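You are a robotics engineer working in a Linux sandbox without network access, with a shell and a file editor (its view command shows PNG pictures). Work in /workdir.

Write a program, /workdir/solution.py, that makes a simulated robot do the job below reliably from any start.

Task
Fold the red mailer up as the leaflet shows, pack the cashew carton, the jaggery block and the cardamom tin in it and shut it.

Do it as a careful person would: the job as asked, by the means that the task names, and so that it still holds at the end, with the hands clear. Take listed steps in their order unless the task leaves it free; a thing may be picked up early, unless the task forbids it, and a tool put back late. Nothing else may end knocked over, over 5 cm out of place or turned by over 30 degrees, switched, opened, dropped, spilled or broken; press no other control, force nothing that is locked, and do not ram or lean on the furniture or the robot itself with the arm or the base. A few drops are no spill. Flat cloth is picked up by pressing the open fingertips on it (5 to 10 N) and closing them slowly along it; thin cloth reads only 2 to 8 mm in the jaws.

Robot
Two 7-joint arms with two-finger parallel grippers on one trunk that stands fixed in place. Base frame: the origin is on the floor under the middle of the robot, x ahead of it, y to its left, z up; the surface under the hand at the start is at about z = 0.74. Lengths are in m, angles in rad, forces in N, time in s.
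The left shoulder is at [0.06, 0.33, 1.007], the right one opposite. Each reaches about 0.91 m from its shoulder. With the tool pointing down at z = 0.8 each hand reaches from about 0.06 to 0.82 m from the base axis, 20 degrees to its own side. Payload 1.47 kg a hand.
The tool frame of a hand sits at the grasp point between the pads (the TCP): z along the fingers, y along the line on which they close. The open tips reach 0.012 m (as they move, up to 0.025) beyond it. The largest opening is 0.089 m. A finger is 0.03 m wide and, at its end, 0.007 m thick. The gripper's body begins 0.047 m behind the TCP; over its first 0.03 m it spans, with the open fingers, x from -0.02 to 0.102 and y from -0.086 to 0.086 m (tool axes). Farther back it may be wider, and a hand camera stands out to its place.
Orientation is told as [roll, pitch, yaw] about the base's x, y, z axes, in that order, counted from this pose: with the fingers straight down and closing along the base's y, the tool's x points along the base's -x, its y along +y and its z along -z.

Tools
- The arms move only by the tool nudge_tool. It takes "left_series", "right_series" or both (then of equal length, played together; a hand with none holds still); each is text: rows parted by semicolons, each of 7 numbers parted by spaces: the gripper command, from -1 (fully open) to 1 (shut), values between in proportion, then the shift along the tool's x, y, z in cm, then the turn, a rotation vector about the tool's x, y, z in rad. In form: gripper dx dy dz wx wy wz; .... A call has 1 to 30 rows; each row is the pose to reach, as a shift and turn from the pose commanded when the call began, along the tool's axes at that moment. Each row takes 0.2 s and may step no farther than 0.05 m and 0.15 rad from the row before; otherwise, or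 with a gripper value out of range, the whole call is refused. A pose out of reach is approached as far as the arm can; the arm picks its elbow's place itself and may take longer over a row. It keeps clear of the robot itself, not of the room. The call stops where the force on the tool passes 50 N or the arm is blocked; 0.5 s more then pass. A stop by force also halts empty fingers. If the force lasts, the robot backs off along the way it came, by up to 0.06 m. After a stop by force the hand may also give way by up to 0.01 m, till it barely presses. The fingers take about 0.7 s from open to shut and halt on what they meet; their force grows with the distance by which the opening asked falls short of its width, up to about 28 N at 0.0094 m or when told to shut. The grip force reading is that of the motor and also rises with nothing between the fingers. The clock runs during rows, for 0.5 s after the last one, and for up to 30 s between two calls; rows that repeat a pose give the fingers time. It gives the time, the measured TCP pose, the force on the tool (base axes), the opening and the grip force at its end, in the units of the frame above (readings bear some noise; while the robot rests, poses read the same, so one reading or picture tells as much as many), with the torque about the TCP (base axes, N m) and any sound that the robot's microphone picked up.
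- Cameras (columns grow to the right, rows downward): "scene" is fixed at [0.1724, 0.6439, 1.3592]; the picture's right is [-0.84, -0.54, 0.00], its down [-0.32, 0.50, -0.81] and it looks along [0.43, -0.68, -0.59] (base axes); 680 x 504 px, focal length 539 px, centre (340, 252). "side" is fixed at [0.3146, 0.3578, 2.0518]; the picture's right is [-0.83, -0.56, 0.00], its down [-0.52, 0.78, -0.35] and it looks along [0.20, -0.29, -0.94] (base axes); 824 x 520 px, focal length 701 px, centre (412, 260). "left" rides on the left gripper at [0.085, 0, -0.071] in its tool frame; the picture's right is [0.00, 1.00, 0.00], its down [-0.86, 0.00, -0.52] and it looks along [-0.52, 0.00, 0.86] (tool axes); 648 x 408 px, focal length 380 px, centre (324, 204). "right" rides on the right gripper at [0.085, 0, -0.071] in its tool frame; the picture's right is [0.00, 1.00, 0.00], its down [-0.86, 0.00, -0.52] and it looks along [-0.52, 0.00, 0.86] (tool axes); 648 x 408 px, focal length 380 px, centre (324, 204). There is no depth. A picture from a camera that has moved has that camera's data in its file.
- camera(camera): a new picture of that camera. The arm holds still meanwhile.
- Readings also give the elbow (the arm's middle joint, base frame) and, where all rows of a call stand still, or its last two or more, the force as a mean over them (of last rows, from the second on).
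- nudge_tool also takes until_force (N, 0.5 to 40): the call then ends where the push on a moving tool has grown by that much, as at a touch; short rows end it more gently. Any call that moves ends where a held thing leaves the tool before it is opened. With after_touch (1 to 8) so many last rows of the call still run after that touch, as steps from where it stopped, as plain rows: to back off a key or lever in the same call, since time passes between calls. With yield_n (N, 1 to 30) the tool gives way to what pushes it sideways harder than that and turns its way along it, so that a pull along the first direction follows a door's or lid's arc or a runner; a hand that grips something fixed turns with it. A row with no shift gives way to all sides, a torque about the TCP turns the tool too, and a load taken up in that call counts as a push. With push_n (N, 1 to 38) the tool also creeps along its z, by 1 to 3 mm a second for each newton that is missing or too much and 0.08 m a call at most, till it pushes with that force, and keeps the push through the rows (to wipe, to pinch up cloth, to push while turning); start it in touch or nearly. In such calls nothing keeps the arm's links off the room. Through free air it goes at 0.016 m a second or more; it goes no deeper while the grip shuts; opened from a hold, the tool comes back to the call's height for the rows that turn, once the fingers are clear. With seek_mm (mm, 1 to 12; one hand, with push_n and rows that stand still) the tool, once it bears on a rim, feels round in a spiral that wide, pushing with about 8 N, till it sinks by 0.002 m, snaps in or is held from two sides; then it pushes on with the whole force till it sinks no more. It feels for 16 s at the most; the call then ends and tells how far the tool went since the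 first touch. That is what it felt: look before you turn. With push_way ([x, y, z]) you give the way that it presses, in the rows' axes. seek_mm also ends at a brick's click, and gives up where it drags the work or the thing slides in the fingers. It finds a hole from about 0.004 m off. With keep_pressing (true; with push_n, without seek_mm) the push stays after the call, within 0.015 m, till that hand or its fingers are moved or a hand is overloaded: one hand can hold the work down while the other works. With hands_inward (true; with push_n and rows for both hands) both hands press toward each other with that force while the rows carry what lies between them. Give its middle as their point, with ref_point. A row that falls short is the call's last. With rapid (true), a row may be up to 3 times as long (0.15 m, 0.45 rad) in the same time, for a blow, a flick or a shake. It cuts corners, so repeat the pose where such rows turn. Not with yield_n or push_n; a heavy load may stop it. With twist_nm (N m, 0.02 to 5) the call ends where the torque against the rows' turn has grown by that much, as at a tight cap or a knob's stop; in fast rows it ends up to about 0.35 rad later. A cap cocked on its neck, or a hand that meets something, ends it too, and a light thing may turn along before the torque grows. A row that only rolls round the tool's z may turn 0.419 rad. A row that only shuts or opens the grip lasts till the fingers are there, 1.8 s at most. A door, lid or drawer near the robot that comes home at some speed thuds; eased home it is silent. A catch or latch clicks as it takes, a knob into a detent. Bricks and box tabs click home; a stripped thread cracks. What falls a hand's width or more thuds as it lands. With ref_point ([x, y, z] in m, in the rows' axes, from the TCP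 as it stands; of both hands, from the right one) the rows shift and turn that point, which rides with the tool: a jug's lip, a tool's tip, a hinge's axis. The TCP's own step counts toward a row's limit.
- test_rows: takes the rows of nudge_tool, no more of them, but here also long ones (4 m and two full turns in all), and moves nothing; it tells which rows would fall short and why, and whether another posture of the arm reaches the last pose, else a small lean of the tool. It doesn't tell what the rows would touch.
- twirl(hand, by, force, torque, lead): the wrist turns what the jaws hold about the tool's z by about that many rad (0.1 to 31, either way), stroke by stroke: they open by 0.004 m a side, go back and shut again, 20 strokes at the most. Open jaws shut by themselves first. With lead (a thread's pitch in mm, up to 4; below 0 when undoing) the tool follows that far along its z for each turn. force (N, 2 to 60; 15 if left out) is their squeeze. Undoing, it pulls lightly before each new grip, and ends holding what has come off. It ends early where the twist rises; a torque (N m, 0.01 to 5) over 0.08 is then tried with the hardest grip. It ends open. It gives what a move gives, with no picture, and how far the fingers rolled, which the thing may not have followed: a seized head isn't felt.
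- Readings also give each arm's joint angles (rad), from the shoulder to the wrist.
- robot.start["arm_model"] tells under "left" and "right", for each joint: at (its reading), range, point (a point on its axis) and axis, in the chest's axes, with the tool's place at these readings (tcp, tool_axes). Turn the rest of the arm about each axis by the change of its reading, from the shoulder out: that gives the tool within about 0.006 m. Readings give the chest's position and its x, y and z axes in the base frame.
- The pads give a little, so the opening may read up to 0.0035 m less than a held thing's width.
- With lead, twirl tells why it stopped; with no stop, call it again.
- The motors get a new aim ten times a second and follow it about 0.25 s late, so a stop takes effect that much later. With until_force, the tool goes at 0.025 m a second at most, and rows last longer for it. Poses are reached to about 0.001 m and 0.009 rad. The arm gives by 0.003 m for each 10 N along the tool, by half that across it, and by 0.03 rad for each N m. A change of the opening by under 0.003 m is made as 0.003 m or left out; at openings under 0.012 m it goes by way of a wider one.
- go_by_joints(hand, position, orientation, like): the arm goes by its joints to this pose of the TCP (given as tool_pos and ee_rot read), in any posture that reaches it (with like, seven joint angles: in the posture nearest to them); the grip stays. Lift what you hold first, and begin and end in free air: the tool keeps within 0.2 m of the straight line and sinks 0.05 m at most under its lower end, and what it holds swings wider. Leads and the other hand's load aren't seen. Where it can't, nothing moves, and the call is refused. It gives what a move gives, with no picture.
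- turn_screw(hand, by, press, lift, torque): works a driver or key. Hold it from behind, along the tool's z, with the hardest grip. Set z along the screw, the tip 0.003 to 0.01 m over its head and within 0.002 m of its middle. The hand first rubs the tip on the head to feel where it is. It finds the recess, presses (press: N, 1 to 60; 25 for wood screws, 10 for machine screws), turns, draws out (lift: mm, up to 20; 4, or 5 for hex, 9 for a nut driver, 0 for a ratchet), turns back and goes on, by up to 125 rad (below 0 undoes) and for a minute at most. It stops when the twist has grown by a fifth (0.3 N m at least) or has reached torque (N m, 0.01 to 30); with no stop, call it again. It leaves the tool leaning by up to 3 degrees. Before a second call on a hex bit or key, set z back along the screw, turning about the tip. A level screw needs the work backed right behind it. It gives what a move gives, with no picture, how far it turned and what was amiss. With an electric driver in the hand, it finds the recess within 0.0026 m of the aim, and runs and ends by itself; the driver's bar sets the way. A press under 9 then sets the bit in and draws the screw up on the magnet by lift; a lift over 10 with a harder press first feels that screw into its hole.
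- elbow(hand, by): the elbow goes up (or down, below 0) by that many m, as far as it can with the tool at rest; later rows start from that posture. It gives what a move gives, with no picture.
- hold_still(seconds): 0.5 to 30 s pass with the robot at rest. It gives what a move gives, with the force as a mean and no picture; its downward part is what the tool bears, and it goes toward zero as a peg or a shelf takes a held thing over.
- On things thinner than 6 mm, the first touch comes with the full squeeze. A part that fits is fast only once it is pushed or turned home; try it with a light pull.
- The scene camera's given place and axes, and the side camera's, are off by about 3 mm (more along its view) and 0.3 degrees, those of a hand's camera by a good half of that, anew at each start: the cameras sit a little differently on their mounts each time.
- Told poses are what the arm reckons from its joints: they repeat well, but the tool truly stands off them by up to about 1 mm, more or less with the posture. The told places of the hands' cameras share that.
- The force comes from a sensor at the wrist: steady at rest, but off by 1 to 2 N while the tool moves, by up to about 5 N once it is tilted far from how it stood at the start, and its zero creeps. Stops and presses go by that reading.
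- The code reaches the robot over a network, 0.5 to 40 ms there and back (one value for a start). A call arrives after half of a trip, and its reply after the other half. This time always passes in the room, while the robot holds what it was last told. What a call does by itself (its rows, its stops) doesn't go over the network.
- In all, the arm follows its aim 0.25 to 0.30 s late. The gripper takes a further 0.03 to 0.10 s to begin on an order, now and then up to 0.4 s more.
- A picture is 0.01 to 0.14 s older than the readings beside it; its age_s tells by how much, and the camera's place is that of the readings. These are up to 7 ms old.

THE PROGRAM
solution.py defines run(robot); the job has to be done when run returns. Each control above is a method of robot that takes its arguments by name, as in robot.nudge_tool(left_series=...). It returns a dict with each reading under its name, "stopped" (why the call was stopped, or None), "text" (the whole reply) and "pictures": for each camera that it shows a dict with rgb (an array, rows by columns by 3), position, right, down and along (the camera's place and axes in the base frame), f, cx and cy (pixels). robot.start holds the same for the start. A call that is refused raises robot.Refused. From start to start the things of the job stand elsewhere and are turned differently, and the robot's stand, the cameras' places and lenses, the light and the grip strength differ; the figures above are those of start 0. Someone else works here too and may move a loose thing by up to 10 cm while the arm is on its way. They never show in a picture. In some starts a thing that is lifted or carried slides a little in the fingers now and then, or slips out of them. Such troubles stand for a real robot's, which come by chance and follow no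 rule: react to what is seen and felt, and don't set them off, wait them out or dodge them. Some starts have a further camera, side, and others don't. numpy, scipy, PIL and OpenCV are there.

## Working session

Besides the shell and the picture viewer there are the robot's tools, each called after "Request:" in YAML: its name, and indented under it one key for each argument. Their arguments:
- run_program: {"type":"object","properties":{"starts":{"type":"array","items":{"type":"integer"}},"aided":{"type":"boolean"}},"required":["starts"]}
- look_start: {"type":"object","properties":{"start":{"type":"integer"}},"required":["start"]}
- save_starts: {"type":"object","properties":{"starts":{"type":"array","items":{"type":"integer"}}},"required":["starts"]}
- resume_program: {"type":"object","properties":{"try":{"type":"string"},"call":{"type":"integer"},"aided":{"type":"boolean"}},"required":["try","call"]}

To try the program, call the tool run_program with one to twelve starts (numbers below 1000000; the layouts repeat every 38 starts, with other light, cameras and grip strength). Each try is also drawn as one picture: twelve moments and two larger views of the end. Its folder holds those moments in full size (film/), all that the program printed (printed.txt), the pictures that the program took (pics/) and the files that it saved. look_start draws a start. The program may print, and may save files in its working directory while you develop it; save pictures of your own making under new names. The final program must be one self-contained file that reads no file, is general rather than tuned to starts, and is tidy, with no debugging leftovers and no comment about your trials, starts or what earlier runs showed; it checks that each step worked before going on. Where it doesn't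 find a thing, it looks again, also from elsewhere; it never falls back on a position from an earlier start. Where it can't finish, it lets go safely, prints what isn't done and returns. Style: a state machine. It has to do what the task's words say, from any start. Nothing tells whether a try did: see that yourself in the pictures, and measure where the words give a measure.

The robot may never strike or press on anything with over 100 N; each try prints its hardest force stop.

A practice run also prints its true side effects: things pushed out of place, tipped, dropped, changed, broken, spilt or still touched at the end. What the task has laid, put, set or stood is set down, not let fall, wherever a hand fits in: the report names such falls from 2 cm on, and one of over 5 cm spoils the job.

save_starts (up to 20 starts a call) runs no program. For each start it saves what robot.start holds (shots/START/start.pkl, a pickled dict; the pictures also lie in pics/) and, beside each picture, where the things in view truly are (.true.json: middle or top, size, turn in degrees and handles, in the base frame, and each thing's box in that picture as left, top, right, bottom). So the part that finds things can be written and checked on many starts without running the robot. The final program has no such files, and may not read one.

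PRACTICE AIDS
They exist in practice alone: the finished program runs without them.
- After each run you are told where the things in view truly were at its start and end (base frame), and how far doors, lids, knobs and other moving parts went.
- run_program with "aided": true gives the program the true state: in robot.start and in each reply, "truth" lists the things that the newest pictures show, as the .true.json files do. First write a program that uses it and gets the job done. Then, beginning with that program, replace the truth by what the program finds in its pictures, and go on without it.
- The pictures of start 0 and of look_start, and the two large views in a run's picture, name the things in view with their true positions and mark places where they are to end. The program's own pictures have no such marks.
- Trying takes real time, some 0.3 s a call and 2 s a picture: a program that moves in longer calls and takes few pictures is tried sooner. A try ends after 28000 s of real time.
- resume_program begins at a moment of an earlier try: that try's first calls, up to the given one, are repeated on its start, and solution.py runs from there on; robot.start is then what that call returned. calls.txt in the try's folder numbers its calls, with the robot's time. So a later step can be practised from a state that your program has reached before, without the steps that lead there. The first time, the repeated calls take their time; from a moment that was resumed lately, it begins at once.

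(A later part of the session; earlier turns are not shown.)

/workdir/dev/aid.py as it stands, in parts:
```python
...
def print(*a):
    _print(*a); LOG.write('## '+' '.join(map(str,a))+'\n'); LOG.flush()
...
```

```bash
cd /workdir && cut -c1-300 runs/043_start4/log.txt | sed -n '1,40p' | grep -v "find_mailer" ; echo; cut -c1-330 runs/043_start34/log.txt | sed -n '30,50p'; python3 - <<'E'
import pickle,glob
for s in (4,34,10,23):
    f=sorted(glob.glob(f'/workdir/runs/043_start{s}/cam*.pkl'))
    print(s,pickle.load(open(f[3],'rb'))['place'],pickle.load(open(f[-1],'rb'))['place'])
E
```

```text
## >> survey [0] 0s
[1] 1s rearrange<survey l[199.5 389.5 290.2][0 0 0] F[-0.3 0. -0.1] w88.8 q[0.7 -0.4 -0.2 2.2 -0.1 1.3 -2.7] m[-241 604 41]
[2] 2s rearrange<survey r[200.7 390. 289.6][0 0 0] F[-0.4 0. -0.5] w88.8 q[0.7 -0.4 -0.2 2.2 -0.1 1.3 -2.7] m[-241 604 41]
## >> raise_front [6] 2s
[7] 6s raise_front l[109.8 -30.8 165.5][104 18 0] F[-0.3 -0.4 0.1] w30.4 q[0.2 -0.2 -0.3 2.4 0.3 0.7 -0.9] r[-27.3 -155.9 129.9][180 0 0] F[-0.4 0.1 -0.1] w0.0 q[0.9 0.6 -0. 1.3 0. 1.2 0.2] m[0 0 0]
[8] 9s raise_front l[110.3 52.4 99.5][180 28 0] F[-0.4 -0.2 -0.5] w0.0 q[0.1 0.2 -0.3 2.3 0.8 0.6 -0.1] r[-27. -156.1 130.][180 0 0] F[-0.1 0.2 -0.3] w0.0 q[0.9 0.6 -0. 1.3 0. 1.2 0.2] m[0 0 0]
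[12] 10s raise_front l[59.2 22.5 35.1][180 28 0] F[-0.1 0. 0.1] w0.0 q[0.2 0.3 -0.2 2.2 1.1 0.5 -0.3] m[0 0 0]
[13] 11s hold_down<raise_front l[59.8 21.9 9.7][180 28 0] F[-0.2 -0.1 -0.1] w0.0 q[0.1 0.4 -0.2 2.2 1.2 0.5 -0.4] m[0 0 0]
[14] 12s touch<hold_down l[60.3 21.8 4.9][180 28 0] F[-0.2 -0.3 0.9] w0.0 q[0.1 0.4 -0.2 2.2 1.2 0.5 -0.4] TOUCH m[0 0 0]
[15] 14s push<hold_down l[60.2 21.9 3.4][180 30 -1] F[-0.7 -2.1 33.6] w0.0 q[0.1 0.4 -0.1 2.2 1.3 0.4 -0.5] m[0 0 0]
[18] 16s pry<raise_front r[-27.4 -151.1 15.1][180 0 0] F[-0.4 0.1 0.] w0.0 q[0.9 0.8 -0. 1.4 0. 0.9 0.2] m[0 0 0]
[19] 17s pry<raise_front r[-27.2 -150.7 5.2][180 0 0] F[-0.3 -0.2 -0.1] w0.0 q[0.9 0.8 -0. 1.4 0. 0.9 0.2] m[0 0 0]
[20] 18s touch<pry r[-26.9 -151.6 -0.4][180 0 0] F[-0.3 0.4 -0.1] w0.0 q[0.9 0.8 -0. 1.4 0. 0.9 0.2] TOUCH m[0 0 0]
[21] 19s pry<raise_front r[-26.9 -147.2 -0.6][180 0 0] F[-0.3 0.8 -0.3] w0.0 q[0.9 0.8 -0. 1.4 0. 0.9 0.2] m[0 0 0]
[22] 21s push<pry r[-27.6 -141.9 -0.3][180 0 1] F[0.5 -8.8 3.6] w0.0 q[0.9 0.9 -0. 1.3 0. 0.9 0.2] m[0 0 0]
[23] 25s push<pry r[-26.8 -115.7 52.][180 0 0] F[-0.2 0.1 -0.2] w0.0 q[0.9 0.9 -0. 1.1 0. 1.1 0.2] m[0 0 0] F=14
[24] 27s leave<pry r[-27.2 -158.8 51.2][180 0 0] F[-0.1 0.3 -0.1] w0.0 q[0.9 0.7 -0. 1.4 0. 1. 0.2] m[0 0 0]
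[25] 28s pry<raise_front r[-26.7 -150.7 14.8][180 0 0] F[-0.7 0.2 -0.2] w0.0 q[0.9 0.8 -0. 1.4 0. 0.9 0.2] m[0 0 0]
[26] 29s pry<raise_front r[-26.5 -150.5 5.5][180 0 0] F[-0.5 0.8 0.] w0.0 q[0.9 0.8 -0. 1.4 0. 0.9 0.2] m[0 0 0]
[27] 30s touch<pry r[-26.6 -151.3 -0.2][180 0 0] F[0. 0.4 0.1] w0.0 q[0.9 0.8 -0. 1.4 0. 0.9 0.2] TOUCH m[0 0 0]
[28] 31s pry<raise_front r[-26.5 -146.7 -0.2][180 0 0] F[-0.1 0.3 0.1] w0.0 q[0.9 0.8 -0. 1.4 0. 0.9 0.2] m[0 0 0]
[29] 33s push<pry r[-26.1 -140.2 -0.3][180 0 1] F[1.6 -10.9 4.1] w0.0 q[0.9 0.9 -0. 1.3 0. 0.9 0.2] m[0 0 0]
[30] 37s push<pry r[-26.5 -107.7 45.][180 0 1] F[0.2 -2.5 -1.3] w0.0 q[0.9 1. 0. 1.1 0. 1.1 0.2] m[0 0 0] F=62
[31] 38s leave<raise_front r[-26.2 -151. 46.6][180 0 0] F[-0.2 0.5 0.] w0.0 q[0.9 0.8 0. 1.4 -0. 1. 0.2] m[0 0 0] F=28
[32] 40s raise_front r[54.1 -148.9 4.4][180 0 0] F[-0. 0.4 0.5] w0.0 q[0.8 0.8 -0. 1.5 0. 0.9 0.] m[0 0 0]
[33] 45s crease<raise_front r[54.8 -30.9 41.4][180 0 -12] F[-0.1 -3.8 2.5] w0.0 q[0.7 1.1 0. 1. -0. 0.9 0.] m[0 0 0] F=135
[34] 53s wait<crease m[0 0 0]
[35] 56s crease<raise_front r[54.2 -113.8 40.9][180 0 0] F[-0.3 0.3 0.1] w0.0 q[0.7 0.9 0. 1.2 -0. 1.1 0.] m[0 0 0] F=80
[36] 57s raise_front r[56.9 -73.7 131.1][180 0 0] F[-0.4 0.3 0.2] w0.0 q[0.7 1.2 0. 0.4 -0. 1.5 0.] !!right hand out of reach, approached as far as the arm can: row 3 (row 3: the arm is stretched; short by 0.007 m and 0.0 rad) m[0 0 0]
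## raise_front: the right hand cannot get there
[37] 58s release<let_go r[57.2 -76.3 140.1][180 0 0] F[-0.6 0. -0.3] w20.0 q[0.7 1.2 0. 0.4 -0. 1.6 0.] !!right hand out of reach, approached as far as the arm can: row 3 (row 3: the arm is stretched; short by 0.012 m and 0.0 rad) m[0 0 0]

[28] 33s pry<raise_front r[-25.9 -147. 0.4][180 0 0] F[-0.2 -0.2 -0.1] w0.0 q[0.5 0.5 0.3 2.1 -0.2 0.6 -0.3] m[0 0 0]
[29] 35s push<pry r[-26.8 -139.3 0.2][180 0 1] F[-2.5 -11.2 5.9] w0.0 q[0.5 0.5 0.3 2. -0.2 0.7 -0.3] m[0 0 0]
[30] 39s push<pry r[-26. -103.8 45.5][180 0 0] F[-0.1 -3.4 -0.6] w0.0 q[0.6 0.5 0.3 1.9 -0.2 0.8 -0.3] m[0 0 0] F=65
[31] 40s leave<raise_front r[-26.5 -145.6 46.8][180 0 0] F[-0.3 0.5 0.1] w0.0 q[0.5 0.4 0.3 2.1 -0.2 0.7 -0.3] m[0 0 0] F=29
[32] 42s raise_front r[54.9 -150.1 4.2][180 0 0] F[-0.1 -0.1 0.1] w0.0 q[0.4 0.6 0.3 1.9 -0.2 0.7 -0.4] m[0 0 0]
[33] 47s crease<raise_front r[55.2 -33.2 41.][180 0 0] F[-1.4 -5.6 3.] w0.0 q[0.6 0.8 0.3 1.3 -0.2 1. -0.4] m[0 0 0] F=137 lfe=-4 rfe=-4
[34] 55s wait<crease m[0 0 0]
[35] 58s crease<raise_front r[55.5 -114. 41.5][180 0 0] F[-0.1 -0. -0.2] w0.0 q[0.5 0.6 0.3 1.7 -0.2 0.8 -0.4] m[0 0 0] F=81 lfe=-1 rfe=-1
[36] 60s raise_front r[70. -9.4 209.7][180 0 0] F[-0.1 -0. -0.2] w0.0 q[0.7 0.9 0.3 0.7 -0.2 1.6 -0.4] m[0 0 0]
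[37] 62s let_up<raise_front l[58.4 23.2 21.1][180 30 0] F[-0.5 1.7 -0.5] w0.0 q[2.5 -0.2 -2. 2.9 0.5 -0.5 1.1] m[0 0 0]
[38] 64s raise_front l[167.4 59.8 172.8][180 10 0] F[-0.1 0.4 -0.2] w0.0 q[1.7 -0.9 -1. 2.5 2.3 -1.2 -0.7] m[0 0 0]
[39] 64s find_mailer<look left m[0 0 0]
[40] 64s find_mailer<look right m[0 0 0]
[41] 64s find_mailer<look scene m[0 0 0]
## >> square_up [41] 64s
[42] 67s square_up l[22.2 -67. 96.7][90 0 0] F[0.4 -0. -0.1] w59.7 q[2.8 -1.1 -1.6 1.8 2. -1.4 -2.] r[103.5 -353.9 200.8][163 0 0] F[0.3 0.1 -0.1] w0.0 q[0.1 -0.1 0.2 2.2 0. 1.1 -1.3] m[0 0 0]
[43] 68s square_up l[22.3 -67.1 37.1][90 0 0] F[0.1 -0.1 0.2] w59.7 q[2.8 -1.2 -1.7 1.9 1.9 -1.3 -2.] m[0 0 0]
[44] 70s pinch<square_up l[22.2 -57.7 38.2][90 0 0] F[0.1 0.3 2.5] w2.7 q[2.8 -1.2 -1.7 1.9 1.9 -1.3 -2.] m[0 1 0] F=90
[45] 73s carry<square_up l[56.6 -8. 37.7][25 0 0] F[0.1 -0. 0.2] w2.7 q[2.6 -1.6 -1.5 2.1 1.6 -1.7 -3.1] !!left hand out of reach, approached as far as the arm can: row 10 (row 10: joint 6, 7 at its end (1 is at the shoulder); short by 0.007 m and 0.122 rad) m[7 -4 -65]
## square_up: the left hand cannot get there
[46] 75s release<let_go r[103.8 -354. 245.6][163 0 0] F[0.2 0.4 -0.1] w20.1 q[0.1 -0.1 0.2 2.1 0. 1.2 -1.3] m[7 -4 -65]
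4 [-240.6         604.           40.77648647] [-240.6         604.           40.77648647]
34 [-178.8         477.           72.47669374] [-179.07587628  477.1581977    72.61080337]
10 [-117.28765029  432.91747746  -35.6136087 ] [-117.12574733  467.99594363    1.84761027]
23 [-143.          500.4           3.97343623] [-148.36055549  493.99232861    1.21887524]
```

```bash
cd /workdir && grep -v "find_mailer" runs/043_start10/log.txt | sed -n '/>> raise_right_wall/,$p' | head -22 | cut -c1-300; echo;  grep -v "find_mailer" runs/043_start23/log.txt | sed -n '/>> raise_right_wall/,$p' | head -22 | cut -c1-300
```

```text
## >> raise_right_wall [110] 215s
[111] 220s raise_strip<raise_right_wall r[224.7 -41.3 146.3][135 0 0] F[0.4 -0.2 -0.4] w0.0 q[-0.3 1. 1.5 1.7 2.1 -1.5 -2.6] m[0 0 0]
[112] 222s raise_strip<raise_right_wall r[224.4 -42.1 145.5][102 0 0] F[0.5 -0.2 -0.2] w0.0 q[-0.3 1.3 1.7 1.8 1.9 -1.7 -3.1] !!right hand out of reach, approached as far as the arm can: row 5 (row 5: joint 6, 7 at its end (1 is at the shoulder); short by 0.001 m and 0.07 rad) m[0 0 0]
## raise_right_wall: the right hand cannot get there
[113] 223s release<let_go r[223.8 -44.3 156.1][102 0 0] F[0.5 -0.4 -0.3] w20.0 q[-0.3 1.2 1.7 1.8 1.9 -1.7 -3.1] !!right hand out of reach, approached as far as the arm can: row 3 (row 3: joint 6, 7 at its end (1 is at the shoulder); short by 0.012 m and 0.0 rad) m[0 0 0]
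## letting go: the right hand cannot get there
[114] 224s let_up<let_go l[23.4 -5.8 23.3][270 22 -1] F[-0.7 -0.2 0.4] w29.5 q[0. 0.2 0.3 2.4 0.7 0.4 1.3] LEFTTOOL m[0 0 0]
[115] 225s let_up<let_go l[25.9 -4.9 23.5][270 22 -1] F[-0.4 -0.1 0.3] w29.5 q[-0. 0.2 0.3 2.4 0.7 0.5 1.3] m[0 0 0]
[116] 226s release<let_go l[43.2 -6.1 65.6][270 22 -1] F[-0.4 -0.2 0.5] w49.6 q[-0. 0.1 0.3 2.5 0.7 0.6 1.3] m[0 0 0]
[117] 228s let_go l[43.7 -5.4 150.7][270 22 -1] F[-0.4 -0.1 0.5] w49.6 q[-0. -0.1 0.3 2.4 0.6 0.8 1.5] m[0 0 0]
[118] 230s let_go l[225.7 -40.6 149.8][225 0 0] F[-0.1 -0.4 -0.1] w0.0 q[-0.2 -0.3 0.1 2.5 0.1 0.9 0.7] m[0 0 0]
[119] 235s take_stock l[175.2 -25.9 199.5][270 25 0] F[-0.4 -0.2 0.5] w0.0 q[-0.2 -0.3 0. 2.4 0.5 1.1 1.2] r[224.1 -41.2 150.8][247 0 0] F[0.4 -0.3 -0.2] w3.2 q[-0.2 0.7 1.1 1.7 2.5 -1.2 -0.9] m[0 0 0]
[120] 237s take_stock l[175.1 -25.7 199.6][270 25 0] F[-0.7 -0. 0.5] w0.0 q[-0.2 -0.3 0. 2.4 0.5 1.1 1.2] r[174.8 -25.6 200.1][270 25 0] F[0.1 -0.1 -0.1] w0.0 q[-0.5 0.7 1.3 1.6 2.7 -1. -0.7]
[125] 241s take_stock l[225.1 -40.4 149.3][180 0 0] F[-0.1 -0.1 0.2] w0.0 q[-0. -0.3 0. 2.5 0. 0.9 -0.] r[224.8 -40.2 149.9][180 0 0] F[-0. -0.4 -0.2] w0.0 q[-0.3 0.9 1.4 1.7 2.2 -1.4 -1.9] m[0 0 0]
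## >> raise_right_wall [125] 241s
[126] 245s hold_base<raise_right_wall l[25.2 -2.6 36.][270 22 0] F[-0.4 -0.4 0.2] w30.8 q[0.1 0.2 0.3 2.4 0.7 0.5 1.3] m[0 0 0]
[127] 246s hold_down<hold_base l[25.1 -3.6 11.7][270 22 0] F[-0.4 -0.2 0.4] w30.8 q[0.1 0.2 0.3 2.4 0.7 0.4 1.3] m[0 0 0]
[128] 248s touch<hold_down l[25.3 -3.4 8.6][270 22 0] F[-0.4 -0.3 1.1] w30.8 q[0.1 0.3 0.3 2.4 0.7 0.4 1.3] TOUCH m[0 0 0]
[129] 250s push<hold_down l[25.2 -3.6 8.][270 22 -1] F[-2.5 -1. 26.7] w31.6 q[0.1 0.3 0.3 2.4 0.8 0.4 1.2] m[0 0 0]
[130] 253s raise_strip<raise_right_wall r[225.2 -41.3 149.9][102 0 0] F[0.6 -0.2 -0.4] w0.0 q[-0.3 1.2 1.7 1.8 1.9 -1.7 -3.1] !!right hand out of reach, approached as far as the arm can: row 12 (row 12: joint 6, 7 at its end (1 is at the shoulder); short by 0.001 m and 0.07 rad) m[0 0 0]
## raise_right_wall: the right hand cannot get there
[131] 255s release<let_go r[225. -42.9 160.7][102 0 0] F[-0. -0.2 -0.4] w20.0 q[-0.3 1.2 1.7 1.7 1.9 -1.7 -3.1] !!right hand out of reach, approached as far as the arm can: row 3 (row 3: joint 6, 7 at its end (1 is at the shoulder); short by 0.012 m and 0.0 rad) m[0 0 0]

## >> raise_right_wall [160] 310s
[161] 315s raise_strip<raise_right_wall r[225.5 -41.9 146.1][135 0 0] F[0.1 0.3 -0.6] w0.0 q[-0.2 -0. 0.7 2.2 0. 0.9 -0.4] m[0 0 0]
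[162] 318s raise_strip<raise_right_wall r[225. -41.5 146.2][90 0 0] F[-0.3 0.3 -0.5] w0.0 q[-0.2 -0. 0.7 2.2 0. 0.9 -1.1] m[0 0 0]
[163] 319s pry<raise_strip r[258.4 -1. 11.2][90 0 0] F[0. 0.8 -0.5] w0.0 q[-0.2 0.4 0.6 2.2 -0.4 0.6 -0.9] m[0 0 0]
[164] 320s pry<raise_strip r[258.3 -1.5 1.7][90 0 0] F[0. 0.3 -0.5] w0.0 q[-0.2 0.4 0.6 2.2 -0.4 0.6 -0.9] m[0 0 0]
[165] 321s touch<pry r[258.2 -2.2 -0.9][90 0 0] F[-0.1 0.3 -0.7] w0.0 q[-0.2 0.4 0.6 2.2 -0.4 0.6 -0.9] TOUCH m[0 0 0]
[166] 322s pry<raise_strip r[254.4 -1.7 -0.7][90 0 0] F[0. 0.6 -0.5] w0.0 q[-0.2 0.4 0.6 2.2 -0.4 0.6 -0.9] m[0 0 0]
[167] 323s push<pry r[249.3 -1.3 -1.1][91 0 0] F[8.6 -0.4 1.1] w0.0 q[-0.2 0.4 0.6 2.2 -0.4 0.6 -0.9] m[0 0 0]
[168] 328s push<pry r[227.1 -1. 51.][91 0 0] F[4.8 -0.2 2.3] w0.0 q[-0.2 0.3 0.7 2.2 -0.3 0.7 -0.9] m[0 0 0] rI=35 rT=15
[169] 329s raise_strip<raise_right_wall r[168.1 -0.4 49.7][90 0 0] F[2.3 -0.5 -0.1] w0.0 q[-0.1 0.4 0.7 2.1 -0.4 0.8 -0.8] m[0 0 0] rO=10 rI=91
[170] 331s raise_strip<raise_right_wall r[239.9 -0.2 84.6][90 0 0] F[0. 0.5 -0.6] w0.0 q[-0.3 0.2 0.7 2.2 -0.2 0.8 -1.] m[0 0 0] rO=1 rI=43 rT=1
[171] 334s raise_strip<raise_right_wall r[182.2 -7.2 84.7][0 0 0] F[-0.2 0.6 -0.5] w70.0 q[-0.4 0.4 1. 2.1 -0.5 0.9 -2.3] m[0 0 0]
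[172] 336s raise_strip<raise_right_wall r[168. -8.7 30.][0 0 0] F[-0.3 0.8 -0.4] w0.0 q[-0.3 0.5 0.9 2.1 -0.6 0.8 -2.2] m[-45 8 -1] rI=30 rT=-2
## raise_right_wall: the inner wall is not between the fingers
[173] 338s release<let_go r[168. -9.5 75.][0 0 0] F[0.1 0.6 0.] w19.9 q[-0.3 0.4 0.9 2.1 -0.5 0.9 -2.3] m[-45 8 -1]
[174] 339s let_go r[168.5 -8.9 150.1][0 0 0] F[-0.2 0.2 -0.7] w19.9 q[-0.4 0.3 1.1 2. -0.3 1. -2.4] m[-45 8 -1]
[175] 341s let_go r[226. -40.6 149.3][45 0 0] F[-0.1 0.7 -0.7] w0.0 q[-0.5 -0. 1. 2.2 0. 0.9 -1.9] m[-45 8 -1]
[176] 342s let_up<let_go l[30.7 -1.8 18.1][270 21 -1] F[0.3 -0.2 0.] w29.0 q[0.1 0.3 0.2 2.4 0.7 0.4 1.3] LEFTTOOL m[-45 8 -1]
[177] 343s let_up<let_go l[32.9 -0.3 22.4][270 21 -2] F[0.6 -0.4 0.] w29.0 q[0.1 0.3 0.2 2.4 0.7 0.5 1.3] m[-45 8 -1]
[178] 344s release<let_go l[50.2 -1.7 64.][270 22 -1] F[0.4 -0.4 0.2] w49.3 q[0.1 0.1 0.2 2.4 0.6 0.6 1.4] m[-45 8 -1]
[179] 346s let_go l[50. -1.4 150.6][270 22 -1] F[0.4 -0.2 0.3] w49.3 q[0.1 -0.1 0.2 2.3 0.5 0.8 1.5] m[-45 8 -1]
[180] 348s let_go l[225.8 -40.4 149.8][225 0 0] F[0.7 0.1 -0.1] w0.0 q[-0. -0.2 0. 2.4 0. 0.9 0.8] m[-45 8 -1]
```

```bash
cd /workdir && grep -v "find_mailer" runs/043_start23/log.txt | sed -n '/>> raise_back/,/>> fold_left_ears/p' | cut -c1-260; echo; grep -v "find_mailer" runs/043_start10/log.txt | sed -n '/>> raise_back/,/>> raise_right_wall/p' | cut -c1-260
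```

```text
## >> raise_back [53] 84s
[54] 89s raise_back l[139.9 35. 172.6][233 12 0] F[0.2 -0.1 0.4] w3.8 q[0. 0.1 0.1 2.1 0.2 1. 0.9] r[80.8 7.8 111.1][90 22 0] F[0.1 0.3 0.1] w30.1 q[0.5 0.3 0.1 2. 0.5 0.7 -1.3] m[0 1 0]
[55] 90s raise_back l[169.9 59.8 189.5][270 15 0] F[0.4 -0.2 0.3] w0.0 q[-0. 0.1 -0. 1.9 0.3 1.1 1.4] r[80.8 7.7 111.1][90 22 0] F[-0.2 0.2 0.1] w30.1 q[0.5 0.3 0.1 2. 0.5 0.7 -1.3] m[0 1 0]
[59] 92s raise_back r[20.6 7.7 25.6][90 22 0] F[0.1 0.4 0.1] w30.1 q[0.6 0.6 0.1 1.9 0.5 0.5 -1.3] m[0 0 0]
[60] 93s hold_down<raise_back r[21.3 9.1 7.5][90 22 0] F[1.3 -1.1 6.5] w30.4 q[0.6 0.6 0.1 1.9 0.5 0.5 -1.3] m[0 0 0]
[61] 94s touch<hold_down r[21.6 8.7 7.7][90 22 0] F[-0.3 0.7 1.3] w30.1 q[0.6 0.6 0.1 1.9 0.5 0.5 -1.3] TOUCH m[0 0 0]
[62] 96s push<hold_down r[21.6 8.1 6.9][90 22 -1] F[0.9 -1.9 27.2] w31.5 q[0.6 0.6 0.2 1.9 0.5 0.4 -1.4] m[0 0 0]
[63] 98s raise_back l[107.6 249.9 120.6][290 0 -1] F[0.6 0.2 0.3] w0.0 q[0.2 1. -0.1 0.8 0.1 1.4 2.1] m[0 0 0]
[64] 100s pry<raise_back l[107.4 238.9 13.2][290 0 0] F[0.3 0. 0.3] w0.0 q[0.2 1. -0.1 1. 0.1 1.1 2.] m[0 0 0]
[65] 101s pry<raise_back l[106.5 239. 3.4][290 0 0] F[-0. 0.1 0.3] w0.0 q[0.2 1. -0.1 1. 0.1 1.1 2.] m[0 0 0]
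[66] 102s touch<pry l[106.4 238.6 0.5][290 0 0] F[0.1 0.1 0.] w0.0 q[0.2 1. -0.1 1. 0.1 1.1 2.] TOUCH m[0 0 0]
[67] 103s pry<raise_back l[106.9 236. 0.3][290 0 0] F[0.6 1.4 2.9] w0.0 q[0.2 1. -0.1 1.1 0.1 1.1 2.] m[0 0 0]
[68] 104s push<pry l[107.3 232.3 0.3][290 0 0] F[0.2 7.8 1.4] w0.0 q[0.2 1. -0.1 1.1 0.1 1. 2.] m[0 0 0]
[69] 111s push<pry l[108.4 206.8 84.3][290 0 0] F[1.2 5. 1.3] w0.0 q[0.2 0.8 -0.1 1.3 0.1 1.1 2.1] m[0 -1 0] B=20 L=14 lW=6
[70] 114s push<pry l[108.8 188.3 110.4][290 0 0] F[1.2 4. 1.7] w0.0 q[0.3 0.7 -0.1 1.4 0.1 1.1 2.1] m[0 -1 0] B=30
[71] 117s raise_back l[107.7 87. 166.4][278 8 0] F[0.1 0.1 0.] w0.0 q[0.2 0.3 -0. 1.8 0.2 1. 1.8] m[0 -1 0] B=9 L=-2
[72] 118s raise_back l[107.2 215.3 60.2][278 8 0] F[0.5 0.3 1.] w0.0 q[0.1 0.8 -0. 1.3 0.2 1.1 1.7] m[0 -1 0] lW=1
[73] 120s let_up<raise_back r[22.7 6.2 15.9][90 22 -1] F[0.2 0.7 -0.1] w30.4 q[0.5 0.6 0.2 1.9 0.5 0.5 -1.3] LEFTTOOL m[0 0 0] tilt6
[74] 120s let_up<raise_back r[22.1 7.1 23.2][90 22 -1] F[0.3 0.5 0.2] w30.4 q[0.5 0.6 0.1 1.9 0.5 0.5 -1.3] m[0 0 0] tilt8
[75] 124s raise_back r[151.9 -7.9 29.8][180 45 0] F[0. 0.3 0.1] w0.0 q[0. 0.4 0.4 2.2 1.2 0.6 -0.7] m[0 0 0] tilt8
[76] 125s hold_down<raise_back r[150.3 -15.7 11.1][180 45 0] F[0.3 0.4 0.2] w0.0 q[0. 0.5 0.4 2.2 1.3 0.6 -0.8] m[0 -1 0] tilt3
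[77] 127s touch<hold_down r[150.6 -14.8 5.2][180 45 0] F[0.4 0.5 0.3] w0.0 q[0. 0.5 0.4 2.2 1.3 0.6 -0.8] TOUCH m[0 -1 0]
[78] 129s push<hold_down r[150.5 -14.8 5.2][179 45 -1] F[0.3 0.4 20.5] w0.0 q[0. 0.5 0.4 2.2 1.3 0.6 -0.9] m[0 -1 0]
[79] 134s crease<raise_back l[105.3 -58.1 84.5][278 8 0] F[0.1 -0.3 0.] w0.0 q[0.2 -0.1 -0. 2.5 0.2 0.7 1.8] m[0 -1 0]
[80] 142s wait<crease m[0 -1 0]
[81] 146s crease<raise_back l[105.7 168.2 114.8][278 8 0] F[-0.1 0.1 0.4] w0.0 q[0.2 0.6 -0. 1.5 0.2 1.1 1.8] m[0 -1 0]
[82] 147s let_up<raise_back r[150. -15.3 20.5][180 45 -1] F[0. 0.2 0.1] w0.0 q[0. 0.4 0.4 2.2 1.3 0.6 -0.8] m[0 0 0] tilt8
[83] 150s raise_back l[125.2 -15.5 149.6][270 25 0] F[0.1 0.1 0.1] w0.0 q[0. -0. -0. 2.3 0.5 1. 1.2] r[119.4 -2.5 110.][90 22 0] F[0.3 0.7 -0.2] w0.0 q[0.1 0.3 0.4 2.1 0.4 0.6 -1.4] m[0 0 0] tilt8 B=1
## raise_back: the back wall does not stay up
[86] 152s release<let_go r[136.8 -3.8 151.5][90 22 0] F[0.5 0.6 -0.3] w19.9 q[0.1 0.2 0.4 2.1 0.4 0.8 -1.4] m[0 0 0] tilt8
[87] 153s let_go r[136.5 -3.6 151.4][90 22 0] F[0.5 0.5 -0.1] w19.9 q[0.1 0.2 0.4 2.1 0.4 0.8 -1.4] m[0 0 0] tilt8
[88] 154s let_go r[225.6 -40.2 150.6][90 0 0] F[0.4 0.3 -0.3] w0.0 q[0.1 0. 0.3 2.2 -0. 0.9 -1.1] m[0 0 0] tilt8 B=9
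[89] 156s release<let_go l[143.7 -14.9 189.9][270 25 0] F[0.3 0. 0.4] w19.9 q[-0. -0.1 -0. 2.2 0.5 1.1 1.3] m[0 0 0] tilt8 B=1
[90] 156s let_go l[143.5 -14.6 190.1][270 25 0] F[0.3 0. 0.4] w19.9 q[-0. -0.1 -0. 2.2 0.5 1.1 1.3] m[0 0 0] tilt8
[91] 158s let_go l[224.6 -39.7 150.][225 0 0] F[0.1 0.1 0.2] w0.0 q[-0. -0.2 0. 2.4 0. 0.9 0.8] m[0 0 0] tilt8
[92] 163s take_stock l[175.1 -25.1 199.4][270 25 0] F[0.4 -0.1 0.3] w0.0 q[-0.1 -0.1 -0.1 2.2 0.5 1.1 1.2] r[224.9 -40.6 149.9][232 0 0] F[0.5 0.7 0.1] w0.0 q[0.2 0. 0.3 2.2 -0. 1. 1.4] m[0 0 0] tilt8
[93] 166s take_stock l[174.9 -25. 199.4][270 25 0] F[0.5 0. 0.2] w0.0 q[-0.1 -0.1 -0.1 2.2 0.5 1.1 1.2] r[174. -25.2 200.3][270 25 0] F[-0.1 0.8 -0.3] w0.0 q[0.2 -0. 0.2 2.2 0.5 0.9 1.6] m[0 0 0] tilt8
[98] 169s take_stock l[225. -40.6 148.7][180 0 0] F[0.2 -0.3 0.2] w0.0 q[0. -0.2 -0.1 2.4 -0. 0.9 0.] r[225. -39.4 149.9][180 0 0] F[0.4 0.5 -0.3] w0.0 q[0.2 0. 0.3 2.2 -0. 0.9 0.5] m[0 0 0] tilt8
## >> raise_back [98] 169s
[99] 172s raise_back l[169.9 60. 189.6][270 15 0] F[0.2 0.4 -0.1] w0.0 q[0. 0.1 -0. 1.9 0.3 1.1 1.4] r[80.4 10.1 120.1][90 22 0] F[0.1 0.7 -0.7] w30.1 q[0.1 0.4 0.5 2. 0.2 0.7 -1.2] m[0 0 0] tilt8 B=9
[103] 174s raise_back r[19.9 9.5 34.1][90 22 0] F[0.1 0.4 0.] w30.1 q[0.2 0.6 0.5 1.9 0.1 0.5 -1.1] m[0 0 0] tilt8
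[104] 175s hold_down<raise_back r[20.1 10.1 11.4][90 22 0] F[0.4 0.2 -0.1] w30.1 q[0.3 0.7 0.5 1.9 0.1 0.4 -1.1] m[0 -1 0] tilt1
[105] 176s touch<hold_down r[20.2 10.3 7.9][90 22 0] F[0.3 0.3 0.4] w30.1 q[0.3 0.7 0.4 1.9 0.1 0.4 -1.1] TOUCH m[0 -1 0]
[106] 178s push<hold_down r[20.3 9.7 6.9][90 22 -1] F[2.4 -2.2 27.] w31.5 q[0.3 0.7 0.5 1.9 0.1 0.4 -1.1] m[0 -1 0]
[107] 181s raise_back l[108.9 250.4 120.5][290 0 -1] F[0.6 0. 0.3] w0.0 q[0.2 1. -0.1 0.8 0.1 1.3 2.1] m[0 -1 0]
[108] 183s pry<raise_back l[108.3 240.8 14.9][290 0 0] F[0.2 0.1 0.4] w0.0 q[0.2 1. -0.1 1. 0.1 1.1 2.] m[0 -1 0]
[109] 183s pry<raise_back l[109.1 240.9 5.2][290 0 0] F[0. 0. 0.4] w0.0 q[0.2 1. -0.1 1. 0.1 1.1 2.] m[0 -1 0]
[110] 185s touch<pry l[108.1 240.4 0.6][290 0 0] F[0.2 0.3 0.2] w0.0 q[0.2 1. -0.1 1. 0.1 1.1 2.] TOUCH m[0 -1 0]
[111] 185s pry<raise_back l[108.8 238.1 0.4][290 0 0] F[0.1 1.5 2.6] w0.0 q[0.2 1. -0.1 1.1 0.1 1.1 2.] m[0 -1 0]
[112] 187s push<pry l[109.6 236.7 0.7][290 0 0] F[0.8 8.3 1.2] w0.0 q[0.2 1. -0.1 1.1 0.1 1. 2.] m[0 -1 0]
[113] 193s push<pry l[109.9 199.2 83.][290 0 0] F[1.1 3. 1.2] w0.0 q[0.3 0.7 -0.1 1.3 0.1 1.1 2.] m[0 -1 0] B=34 L=8 lW=7
[114] 196s push<pry l[109.4 174.5 108.6][290 0 0] F[1.4 2.5 0.3] w0.0 q[0.3 0.6 -0.1 1.4 0.1 1.1 2.1] m[0 -1 0] B=45
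[115] 199s raise_back l[109.7 75.9 165.5][278 8 0] F[0.9 2.6 -1.] w0.0 q[0.2 0.2 -0.1 1.9 0.2 1. 1.8] m[0 -1 0] B=75 L=17
[116] 201s raise_back l[113.3 210.9 67.][278 8 -1] F[4.2 10.5 5.7] w0.0 q[0.2 0.8 -0.1 1.3 0.2 1. 1.7] m[1 -3 1] B=24 L=5 lW=-8
[117] 202s let_up<raise_back r[21.9 7.2 14.7][89 22 -1] F[0.3 0.4 -0.4] w27.6 q[0.2 0.7 0.5 1.9 0.1 0.4 -1.1] LEFTTOOL m[8 -16 2] tilt1 L=1 lW=-2
[118] 204s let_up<raise_back r[20.8 8. 22.9][89 22 -1] F[0.3 0.4 -0.4] w30.8 q[0.2 0.6 0.5 1.9 0.1 0.4 -1.1] m[8 -16 2] tilt1
[119] 207s raise_back r[152.4 -7.8 30.][180 45 0] F[-0.1 0.4 -0.1] w0.0 q[-0.4 0.6 0.8 2.2 0.9 0.4 -0.6] m[8 -16 2] tilt1 B=21
[120] 208s hold_down<raise_back r[149.1 -16.2 10.9][180 45 0] F[0.2 0.4 -0.2] w0.0 q[-0.4 0.6 0.8 2.2 0.9 0.4 -0.6] m[8 -16 2] tilt1
[121] 210s touch<hold_down r[149.8 -14.7 5.6][180 45 0] F[0.4 0.3 0.3] w0.0 q[-0.4 0.7 0.8 2.2 0.9 0.4 -0.6] TOUCH m[8 -16 2]
[122] 212s push<hold_down r[149.6 -14.8 5.5][179 45 0] F[-2. 1.9 19.7] w0.0 q[-0.4 0.7 0.9 2.2 0.9 0.4 -0.7] m[8 -16 2]
[123] 217s crease<raise_back l[104.1 -64.5 81.8][278 8 1] F[0.6 1.8 1.4] w0.0 q[0.3 -0.1 -0. 2.5 0.2 0.7 1.8] m[8 -17 2] B=135 L=12 lW=10
[124] 233s wait<crease m[8 -17 2] lbe=-3 rbe=-3
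[125] 236s crease<raise_back l[101.5 162.4 107.8][278 8 1] F[0.6 0.6 0.5] w0.0 q[0.2 0.6 -0.1 1.5 0.2 1.1 1.7] m[8 -17 2] B=78 L=4 lW=2
[126] 237s let_up<raise_back r[148.6 -14.7 21.][179 45 0] F[0. 0.4 -0.7] w0.0 q[-0.5 0.6 0.9 2.3 0.9 0.4 -0.6] m[8 -17 2]
[127] 241s raise_back l[122.6 -21.1 145.2][270 25 1] F[0.1 -0.4 0.1] w0.0 q[0. -0. -0. 2.3 0.5 1. 1.3] r[119.2 -1.5 110.1][90 22 0] F[0.2 0.4 -0.9] w0.0 q[-0.3 0.4 0.8 2.1 0.1 0.6 -1.2] m[8 -17 2]
## >> fold_left_ears [129] 241s

## >> raise_back [39] 63s
[40] 67s raise_back l[140.5 36. 173.][233 12 0] F[-0.2 0.1 0.2] w4.3 q[-0.2 -0. 0.2 2.1 0.2 1. 0.8] r[81.1 8.9 114.][90 22 0] F[0.2 -0.1 0.1] w29.5 q[0.5 0.3 0.1 2. 0.5 0.7 -1.3] m[-1 1 0]
[41] 69s raise_back l[169.9 60.9 189.5][270 15 0] F[-0.3 0.4 0.7] w0.0 q[-0.2 0.1 0.2 2. 0.3 1.1 1.4] r[81.1 8.9 114.][90 22 0] F[0.3 -0.1 0.] w29.5 q[0.5 0.3 0.1 2. 0.5 0.7 -1.3] m[-1 1 0]
[45] 70s raise_back r[20.9 8. 29.1][90 22 0] F[0.1 -0.1 0.2] w29.5 q[0.6 0.5 0.2 1.9 0.5 0.5 -1.3] m[0 0 0]
[46] 71s hold_down<raise_back r[21.7 9.1 8.3][90 22 0] F[1.3 -0.6 4.3] w29.3 q[0.6 0.6 0.1 1.9 0.5 0.4 -1.3] m[0 0 0]
[47] 72s touch<hold_down r[21.7 9. 8.4][90 22 0] F[0.2 -0.6 1.7] w29.5 q[0.6 0.6 0.1 1.9 0.5 0.4 -1.3] TOUCH m[0 0 0]
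[48] 75s push<hold_down r[21.5 9. 7.6][90 23 0] F[1.9 -3.1 27.9] w30.8 q[0.6 0.6 0.2 1.9 0.5 0.4 -1.3] m[0 0 0]
[49] 76s raise_back l[108.9 250. 118.6][290 0 0] F[0.1 0.2 -0.3] w0.0 q[0.1 0.8 0.1 1. -0.1 1.3 2.1] m[0 0 0]
[50] 78s pry<raise_back l[108.9 239.7 13.4][290 0 0] F[0.2 -0.2 -0.1] w0.0 q[0.1 0.9 0.1 1.2 -0.1 1. 2.1] m[0 0 0]
[51] 79s pry<raise_back l[108.4 240.3 4.2][290 0 0] F[-0.1 0.1 0.2] w0.0 q[0.1 0.9 0.1 1.2 -0.1 1. 2.1] m[0 0 0]
[52] 80s touch<pry l[108.7 239.4 -0.7][290 0 0] F[0.1 0.2 0.2] w0.0 q[0.1 0.9 0.1 1.2 -0.1 1. 2.1] TOUCH m[0 0 0]
[53] 81s pry<raise_back l[108.7 237.5 -0.6][290 0 0] F[0.3 1.8 3.] w0.0 q[0.1 0.9 0.1 1.3 -0.1 1. 2.1] m[0 0 0]
[54] 82s push<pry l[109.3 231.5 -0.7][290 0 -1] F[-0.1 7.3 1.3] w0.0 q[0.1 0.9 0.1 1.3 -0.1 0.9 2.1] m[0 0 0]
[55] 89s push<pry l[110.4 206.4 83.2][290 0 0] F[0.8 5.7 1.4] w0.0 q[0.1 0.7 0.1 1.4 -0. 1. 2.1] m[0 -1 0] B=20 L=14 lW=6
[56] 92s push<pry l[108.5 185.3 107.4][290 0 0] F[-0.1 0.4 0.2] w0.0 q[0.1 0.6 0.1 1.5 -0. 1. 2.1] m[0 -1 0] B=6 L=-1 lW=1
[57] 93s leave<pry l[109.1 248.9 108.4][290 0 0] F[-0.4 0.5 0.6] w0.0 q[0.1 0.8 0. 1.1 -0. 1.2 2.1] m[0 -1 0]
[58] 94s pry<raise_back l[108.1 239.5 13.9][290 0 0] F[0.2 -0.1 0.] w0.0 q[0.1 0.9 0. 1.2 -0. 1. 2.1] m[0 -1 0]
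[59] 95s pry<raise_back l[108. 239.9 5.4][290 0 0] F[-0.1 0.2 0.1] w0.0 q[0.1 0.9 0. 1.2 -0. 1. 2.1] m[0 -1 0]
[60] 96s touch<pry l[107.2 239.4 -0.6][290 0 0] F[0.1 -0.2 -0.2] w0.0 q[0.1 0.9 0. 1.2 -0. 1. 2.1] TOUCH m[0 -1 0]
[61] 97s pry<raise_back l[108. 238.5 -0.7][290 0 0] F[-0.4 5.7 1.] w0.0 q[0.1 0.9 0. 1.3 -0. 1. 2.1] m[0 -1 0]
[62] 99s push<pry l[108.5 238.1 -0.3][290 0 -1] F[-0.2 7.8 0.8] w0.0 q[0.1 0.9 0. 1.3 -0. 0.9 2.1] m[0 -1 1]
[63] 105s push<pry l[109. 207.5 81.6][290 0 0] F[0.5 4.4 0.9] w0.0 q[0.1 0.7 0. 1.4 -0. 1. 2.1] m[0 -1 1] B=28 L=10 lW=6
[64] 108s push<pry l[109.2 188.3 104.3][290 0 0] F[0.7 2.9 0.6] w0.0 q[0.1 0.6 0. 1.5 -0. 1. 2.1] m[0 -1 1] B=38
[65] 111s raise_back l[107.4 87.1 160.1][278 8 0] F[0.8 1.3 0.2] w0.0 q[0. 0.2 0.1 2. 0.1 1. 1.8] m[0 -1 1] B=76
[66] 113s raise_back l[109.5 219.2 57.1][278 8 -1] F[1.5 6.9 3.1] w0.0 q[0.1 0.7 0.1 1.4 0.1 1. 1.8] m[0 -1 1] B=24 L=-1 lW=-7
[67] 114s let_up<raise_back r[22.6 4.8 16.5][90 23 0] F[0. -0.2 0.1] w29.5 q[0.6 0.6 0.2 1.9 0.5 0.4 -1.3] LEFTTOOL m[3 -9 1] tilt1 lW=-2
[68] 115s let_up<raise_back r[21.8 7.8 23.5][90 23 0] F[0.3 -0.6 -0.1] w29.5 q[0.6 0.6 0.2 1.9 0.5 0.4 -1.3] m[3 -9 1] tilt1
[69] 119s raise_back r[151.9 -7.8 29.3][180 45 0] F[0.4 -0.2 -0.4] w0.0 q[-0. 0.4 0.4 2.3 1.3 0.6 -0.8] m[4 -9 1] tilt1
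[70] 120s hold_down<raise_back r[150. -16.1 12.][180 45 0] F[0.2 0.2 0.2] w0.0 q[-0. 0.4 0.4 2.3 1.3 0.6 -0.9] m[4 -9 1] tilt1
[71] 121s touch<hold_down r[150.5 -14.8 6.][180 45 0] F[0.2 0. 0.1] w0.0 q[-0. 0.5 0.4 2.3 1.3 0.6 -0.9] TOUCH m[4 -9 1]
[72] 124s push<hold_down r[150.4 -14.9 5.9][179 45 0] F[-0.8 -0.7 21.4] w0.0 q[-0. 0.5 0.4 2.3 1.4 0.6 -0.9] m[4 -9 1]
[73] 128s crease<raise_back l[105.4 -62.5 83.8][278 8 1] F[0.2 -0.3 2.] w0.0 q[0.1 -0.1 0.1 2.6 0.2 0.7 1.7] m[4 -14 2] B=117 L=45 lW=9
[74] 137s wait<crease m[4 -14 2] B=119 L=41
[75] 140s crease<raise_back l[104.6 165.3 110.8][278 8 1] F[0. 0. 0.2] w0.0 q[0.1 0.5 0.1 1.6 0.1 1. 1.8] m[4 -14 2] B=67 L=22 lW=2
[76] 141s let_up<raise_back r[149.6 -16.1 22.9][180 45 0] F[-0.1 -0.1 0.] w0.0 q[-0. 0.4 0.4 2.3 1.3 0.6 -0.8] m[4 -14 2]
[77] 144s raise_back l[124.5 -18.9 147.4][270 25 0] F[-0.3 0. 0.2] w0.0 q[-0.1 -0.1 0.1 2.4 0.5 1. 1.2] r[118.8 -2.6 111.1][90 22 0] F[-0.2 0. 0.2] w0.0 q[0.1 0.2 0.5 2.2 0.4 0.6 -1.3] m[4 -14 2]
## >> fold_left_ears [79] 144s
[80] 146s hold_base<fold_left_ears r[23.4 -2.5 36.4][90 22 0] F[0.1 -0. 0.] w30.0 q[0.3 0.5 0.4 2. 0.2 0.4 -1.1] m[0 0 0]
[81] 147s hold_down<hold_base r[25.1 -3.6 12.5][90 22 0] F[0.2 -0. 0.] w30.0 q[0.3 0.6 0.4 2. 0.2 0.4 -1.2] m[0 0 0]
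[82] 149s touch<hold_down r[25.4 -3.3 8.4][90 22 0] F[0.1 -0.2 0.7] w30.0 q[0.3 0.6 0.4 2. 0.2 0.4 -1.2] TOUCH m[0 0 0]
[83] 151s push<hold_down r[25.2 -3.1 8.1][90 23 -1] F[-0.8 -1. 16.8] w30.8 q[0.3 0.6 0.4 2. 0.2 0.3 -1.2] m[0 0 0]
[84] 155s fold_ears<fold_left_ears l[66.9 35.2 16.7][270 32 -17] F[0.4 -0.4 1.] w0.0 q[-0.1 0.2 0.3 2.5 1.6 0.4 0.3] m[0 0 0] lbe=142
[85] 160s wait<fold_ears m[0 0 0]
[86] 162s fold_ears<fold_left_ears l[172.6 31.2 90.1][270 32 -17] F[-0.2 -0.1 0.4] w0.0 q[-0.2 -0. 0.1 2.5 1.1 0.7 0.6] m[0 0 0] lbe=81
[87] 166s fold_ears<fold_left_ears l[68.2 -46.2 17.4][270 32 0] F[0.2 0.9 1.] w0.0 q[-0.1 0.1 0.2 2.6 1.1 0.6 0.8] m[0 0 0] F=68 lfe=160
[88] 171s wait<fold_ears m[0 0 0]
[89] 173s fold_ears<fold_left_ears l[172.3 -38.8 90.][270 32 1] F[-0.6 -0.1 0.6] w0.0 q[-0.2 -0.1 0. 2.5 0.7 0.9 0.9] m[0 0 0] lfe=92
[90] 174s fold_ears<fold_left_ears l[124.5 -18.7 147.3][270 25 1] F[-0.3 -0.3 0.5] w0.0 q[-0.2 -0.2 0.1 2.5 0.6 1. 1.2] m[0 0 0]
[94] 176s let_up<fold_left_ears r[24.7 -4.1 20.7][89 23 0] F[0. 0.1 -0.3] w30.0 q[0.3 0.5 0.5 2. 0.2 0.4 -1.2] m[0 0 0]
[95] 182s fold_left_ears r[224. -41.6 146.3][225 0 0] F[0.3 -0.1 -0.2] w0.0 q[0.1 -0. 0.4 2.3 0. 0.9 1.3] m[0 0 0]
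[96] 183s fold_left_ears r[224.5 -41.5 146.3][270 0 0] F[0.1 -0.4 -0.1] w0.0 q[0.1 -0.1 0.4 2.3 0. 0.9 2.] m[0 0 0]
## >> fold_right_ears [96] 183s
[97] 186s hold_base<fold_right_ears l[24.3 -7.7 33.1][270 22 1] F[-0.2 -0. 0.8] w29.5 q[-0. 0.2 0.3 2.4 0.7 0.5 1.3] m[0 0 0]
[98] 187s hold_down<hold_base l[25.3 -3.2 11.8][270 22 0] F[-0.4 0.1 0.5] w29.5 q[-0. 0.2 0.3 2.4 0.7 0.4 1.3] m[0 0 0]
[99] 188s touch<hold_down l[25.3 -3.5 8.5][270 22 0] F[-0.2 -0.3 1.1] w29.5 q[-0. 0.3 0.3 2.4 0.7 0.4 1.3] TOUCH m[0 0 0]
[100] 190s push<hold_down l[25.4 -4. 7.7][270 22 -1] F[-4. -2. 27.5] w31.2 q[-0. 0.3 0.3 2.4 0.7 0.4 1.2] m[0 0 0]
[101] 195s fold_ears<fold_right_ears r[67.7 39.2 16.1][270 32 -18] F[0.5 -0.9 0.5] w0.0 q[0. 0.7 0.8 2. 1.8 -0.2 0.2] m[0 1 0] rbe=145
[102] 200s wait<fold_ears m[0 1 0] B=64
[103] 202s fold_ears<fold_right_ears r[171.9 33.7 88.8][270 32 -18] F[-0. -0.5 -0.2] w0.0 q[-0.7 0.9 1.5 2.1 1.9 -0.6 -0.2] m[0 1 0] rbe=83
[104] 208s fold_ears<fold_right_ears r[67. -41.6 16.2][270 32 0] F[0.3 0.6 0.9] w0.0 q[-0.3 1.2 1.3 1.8 2. -0.7 -0.2] m[0 1 0] rfe=156
[105] 212s wait<fold_ears m[0 1 0]
[106] 214s fold_ears<fold_right_ears r[172.1 -36.5 89.6][270 32 0] F[0.2 -0.3 -0.2] w0.0 q[-0.6 1.1 1.6 2. 2.2 -0.9 -0.4] m[0 1 0] rfe=91
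[107] 215s fold_ears<fold_right_ears r[124.8 -15.9 146.9][270 25 0] F[0.1 -0.1 -0.3] w0.0 q[-0.3 1.1 1.5 1.6 2.2 -1.1 -0.4] m[0 1 0]
## >> raise_right_wall [110] 215s
```

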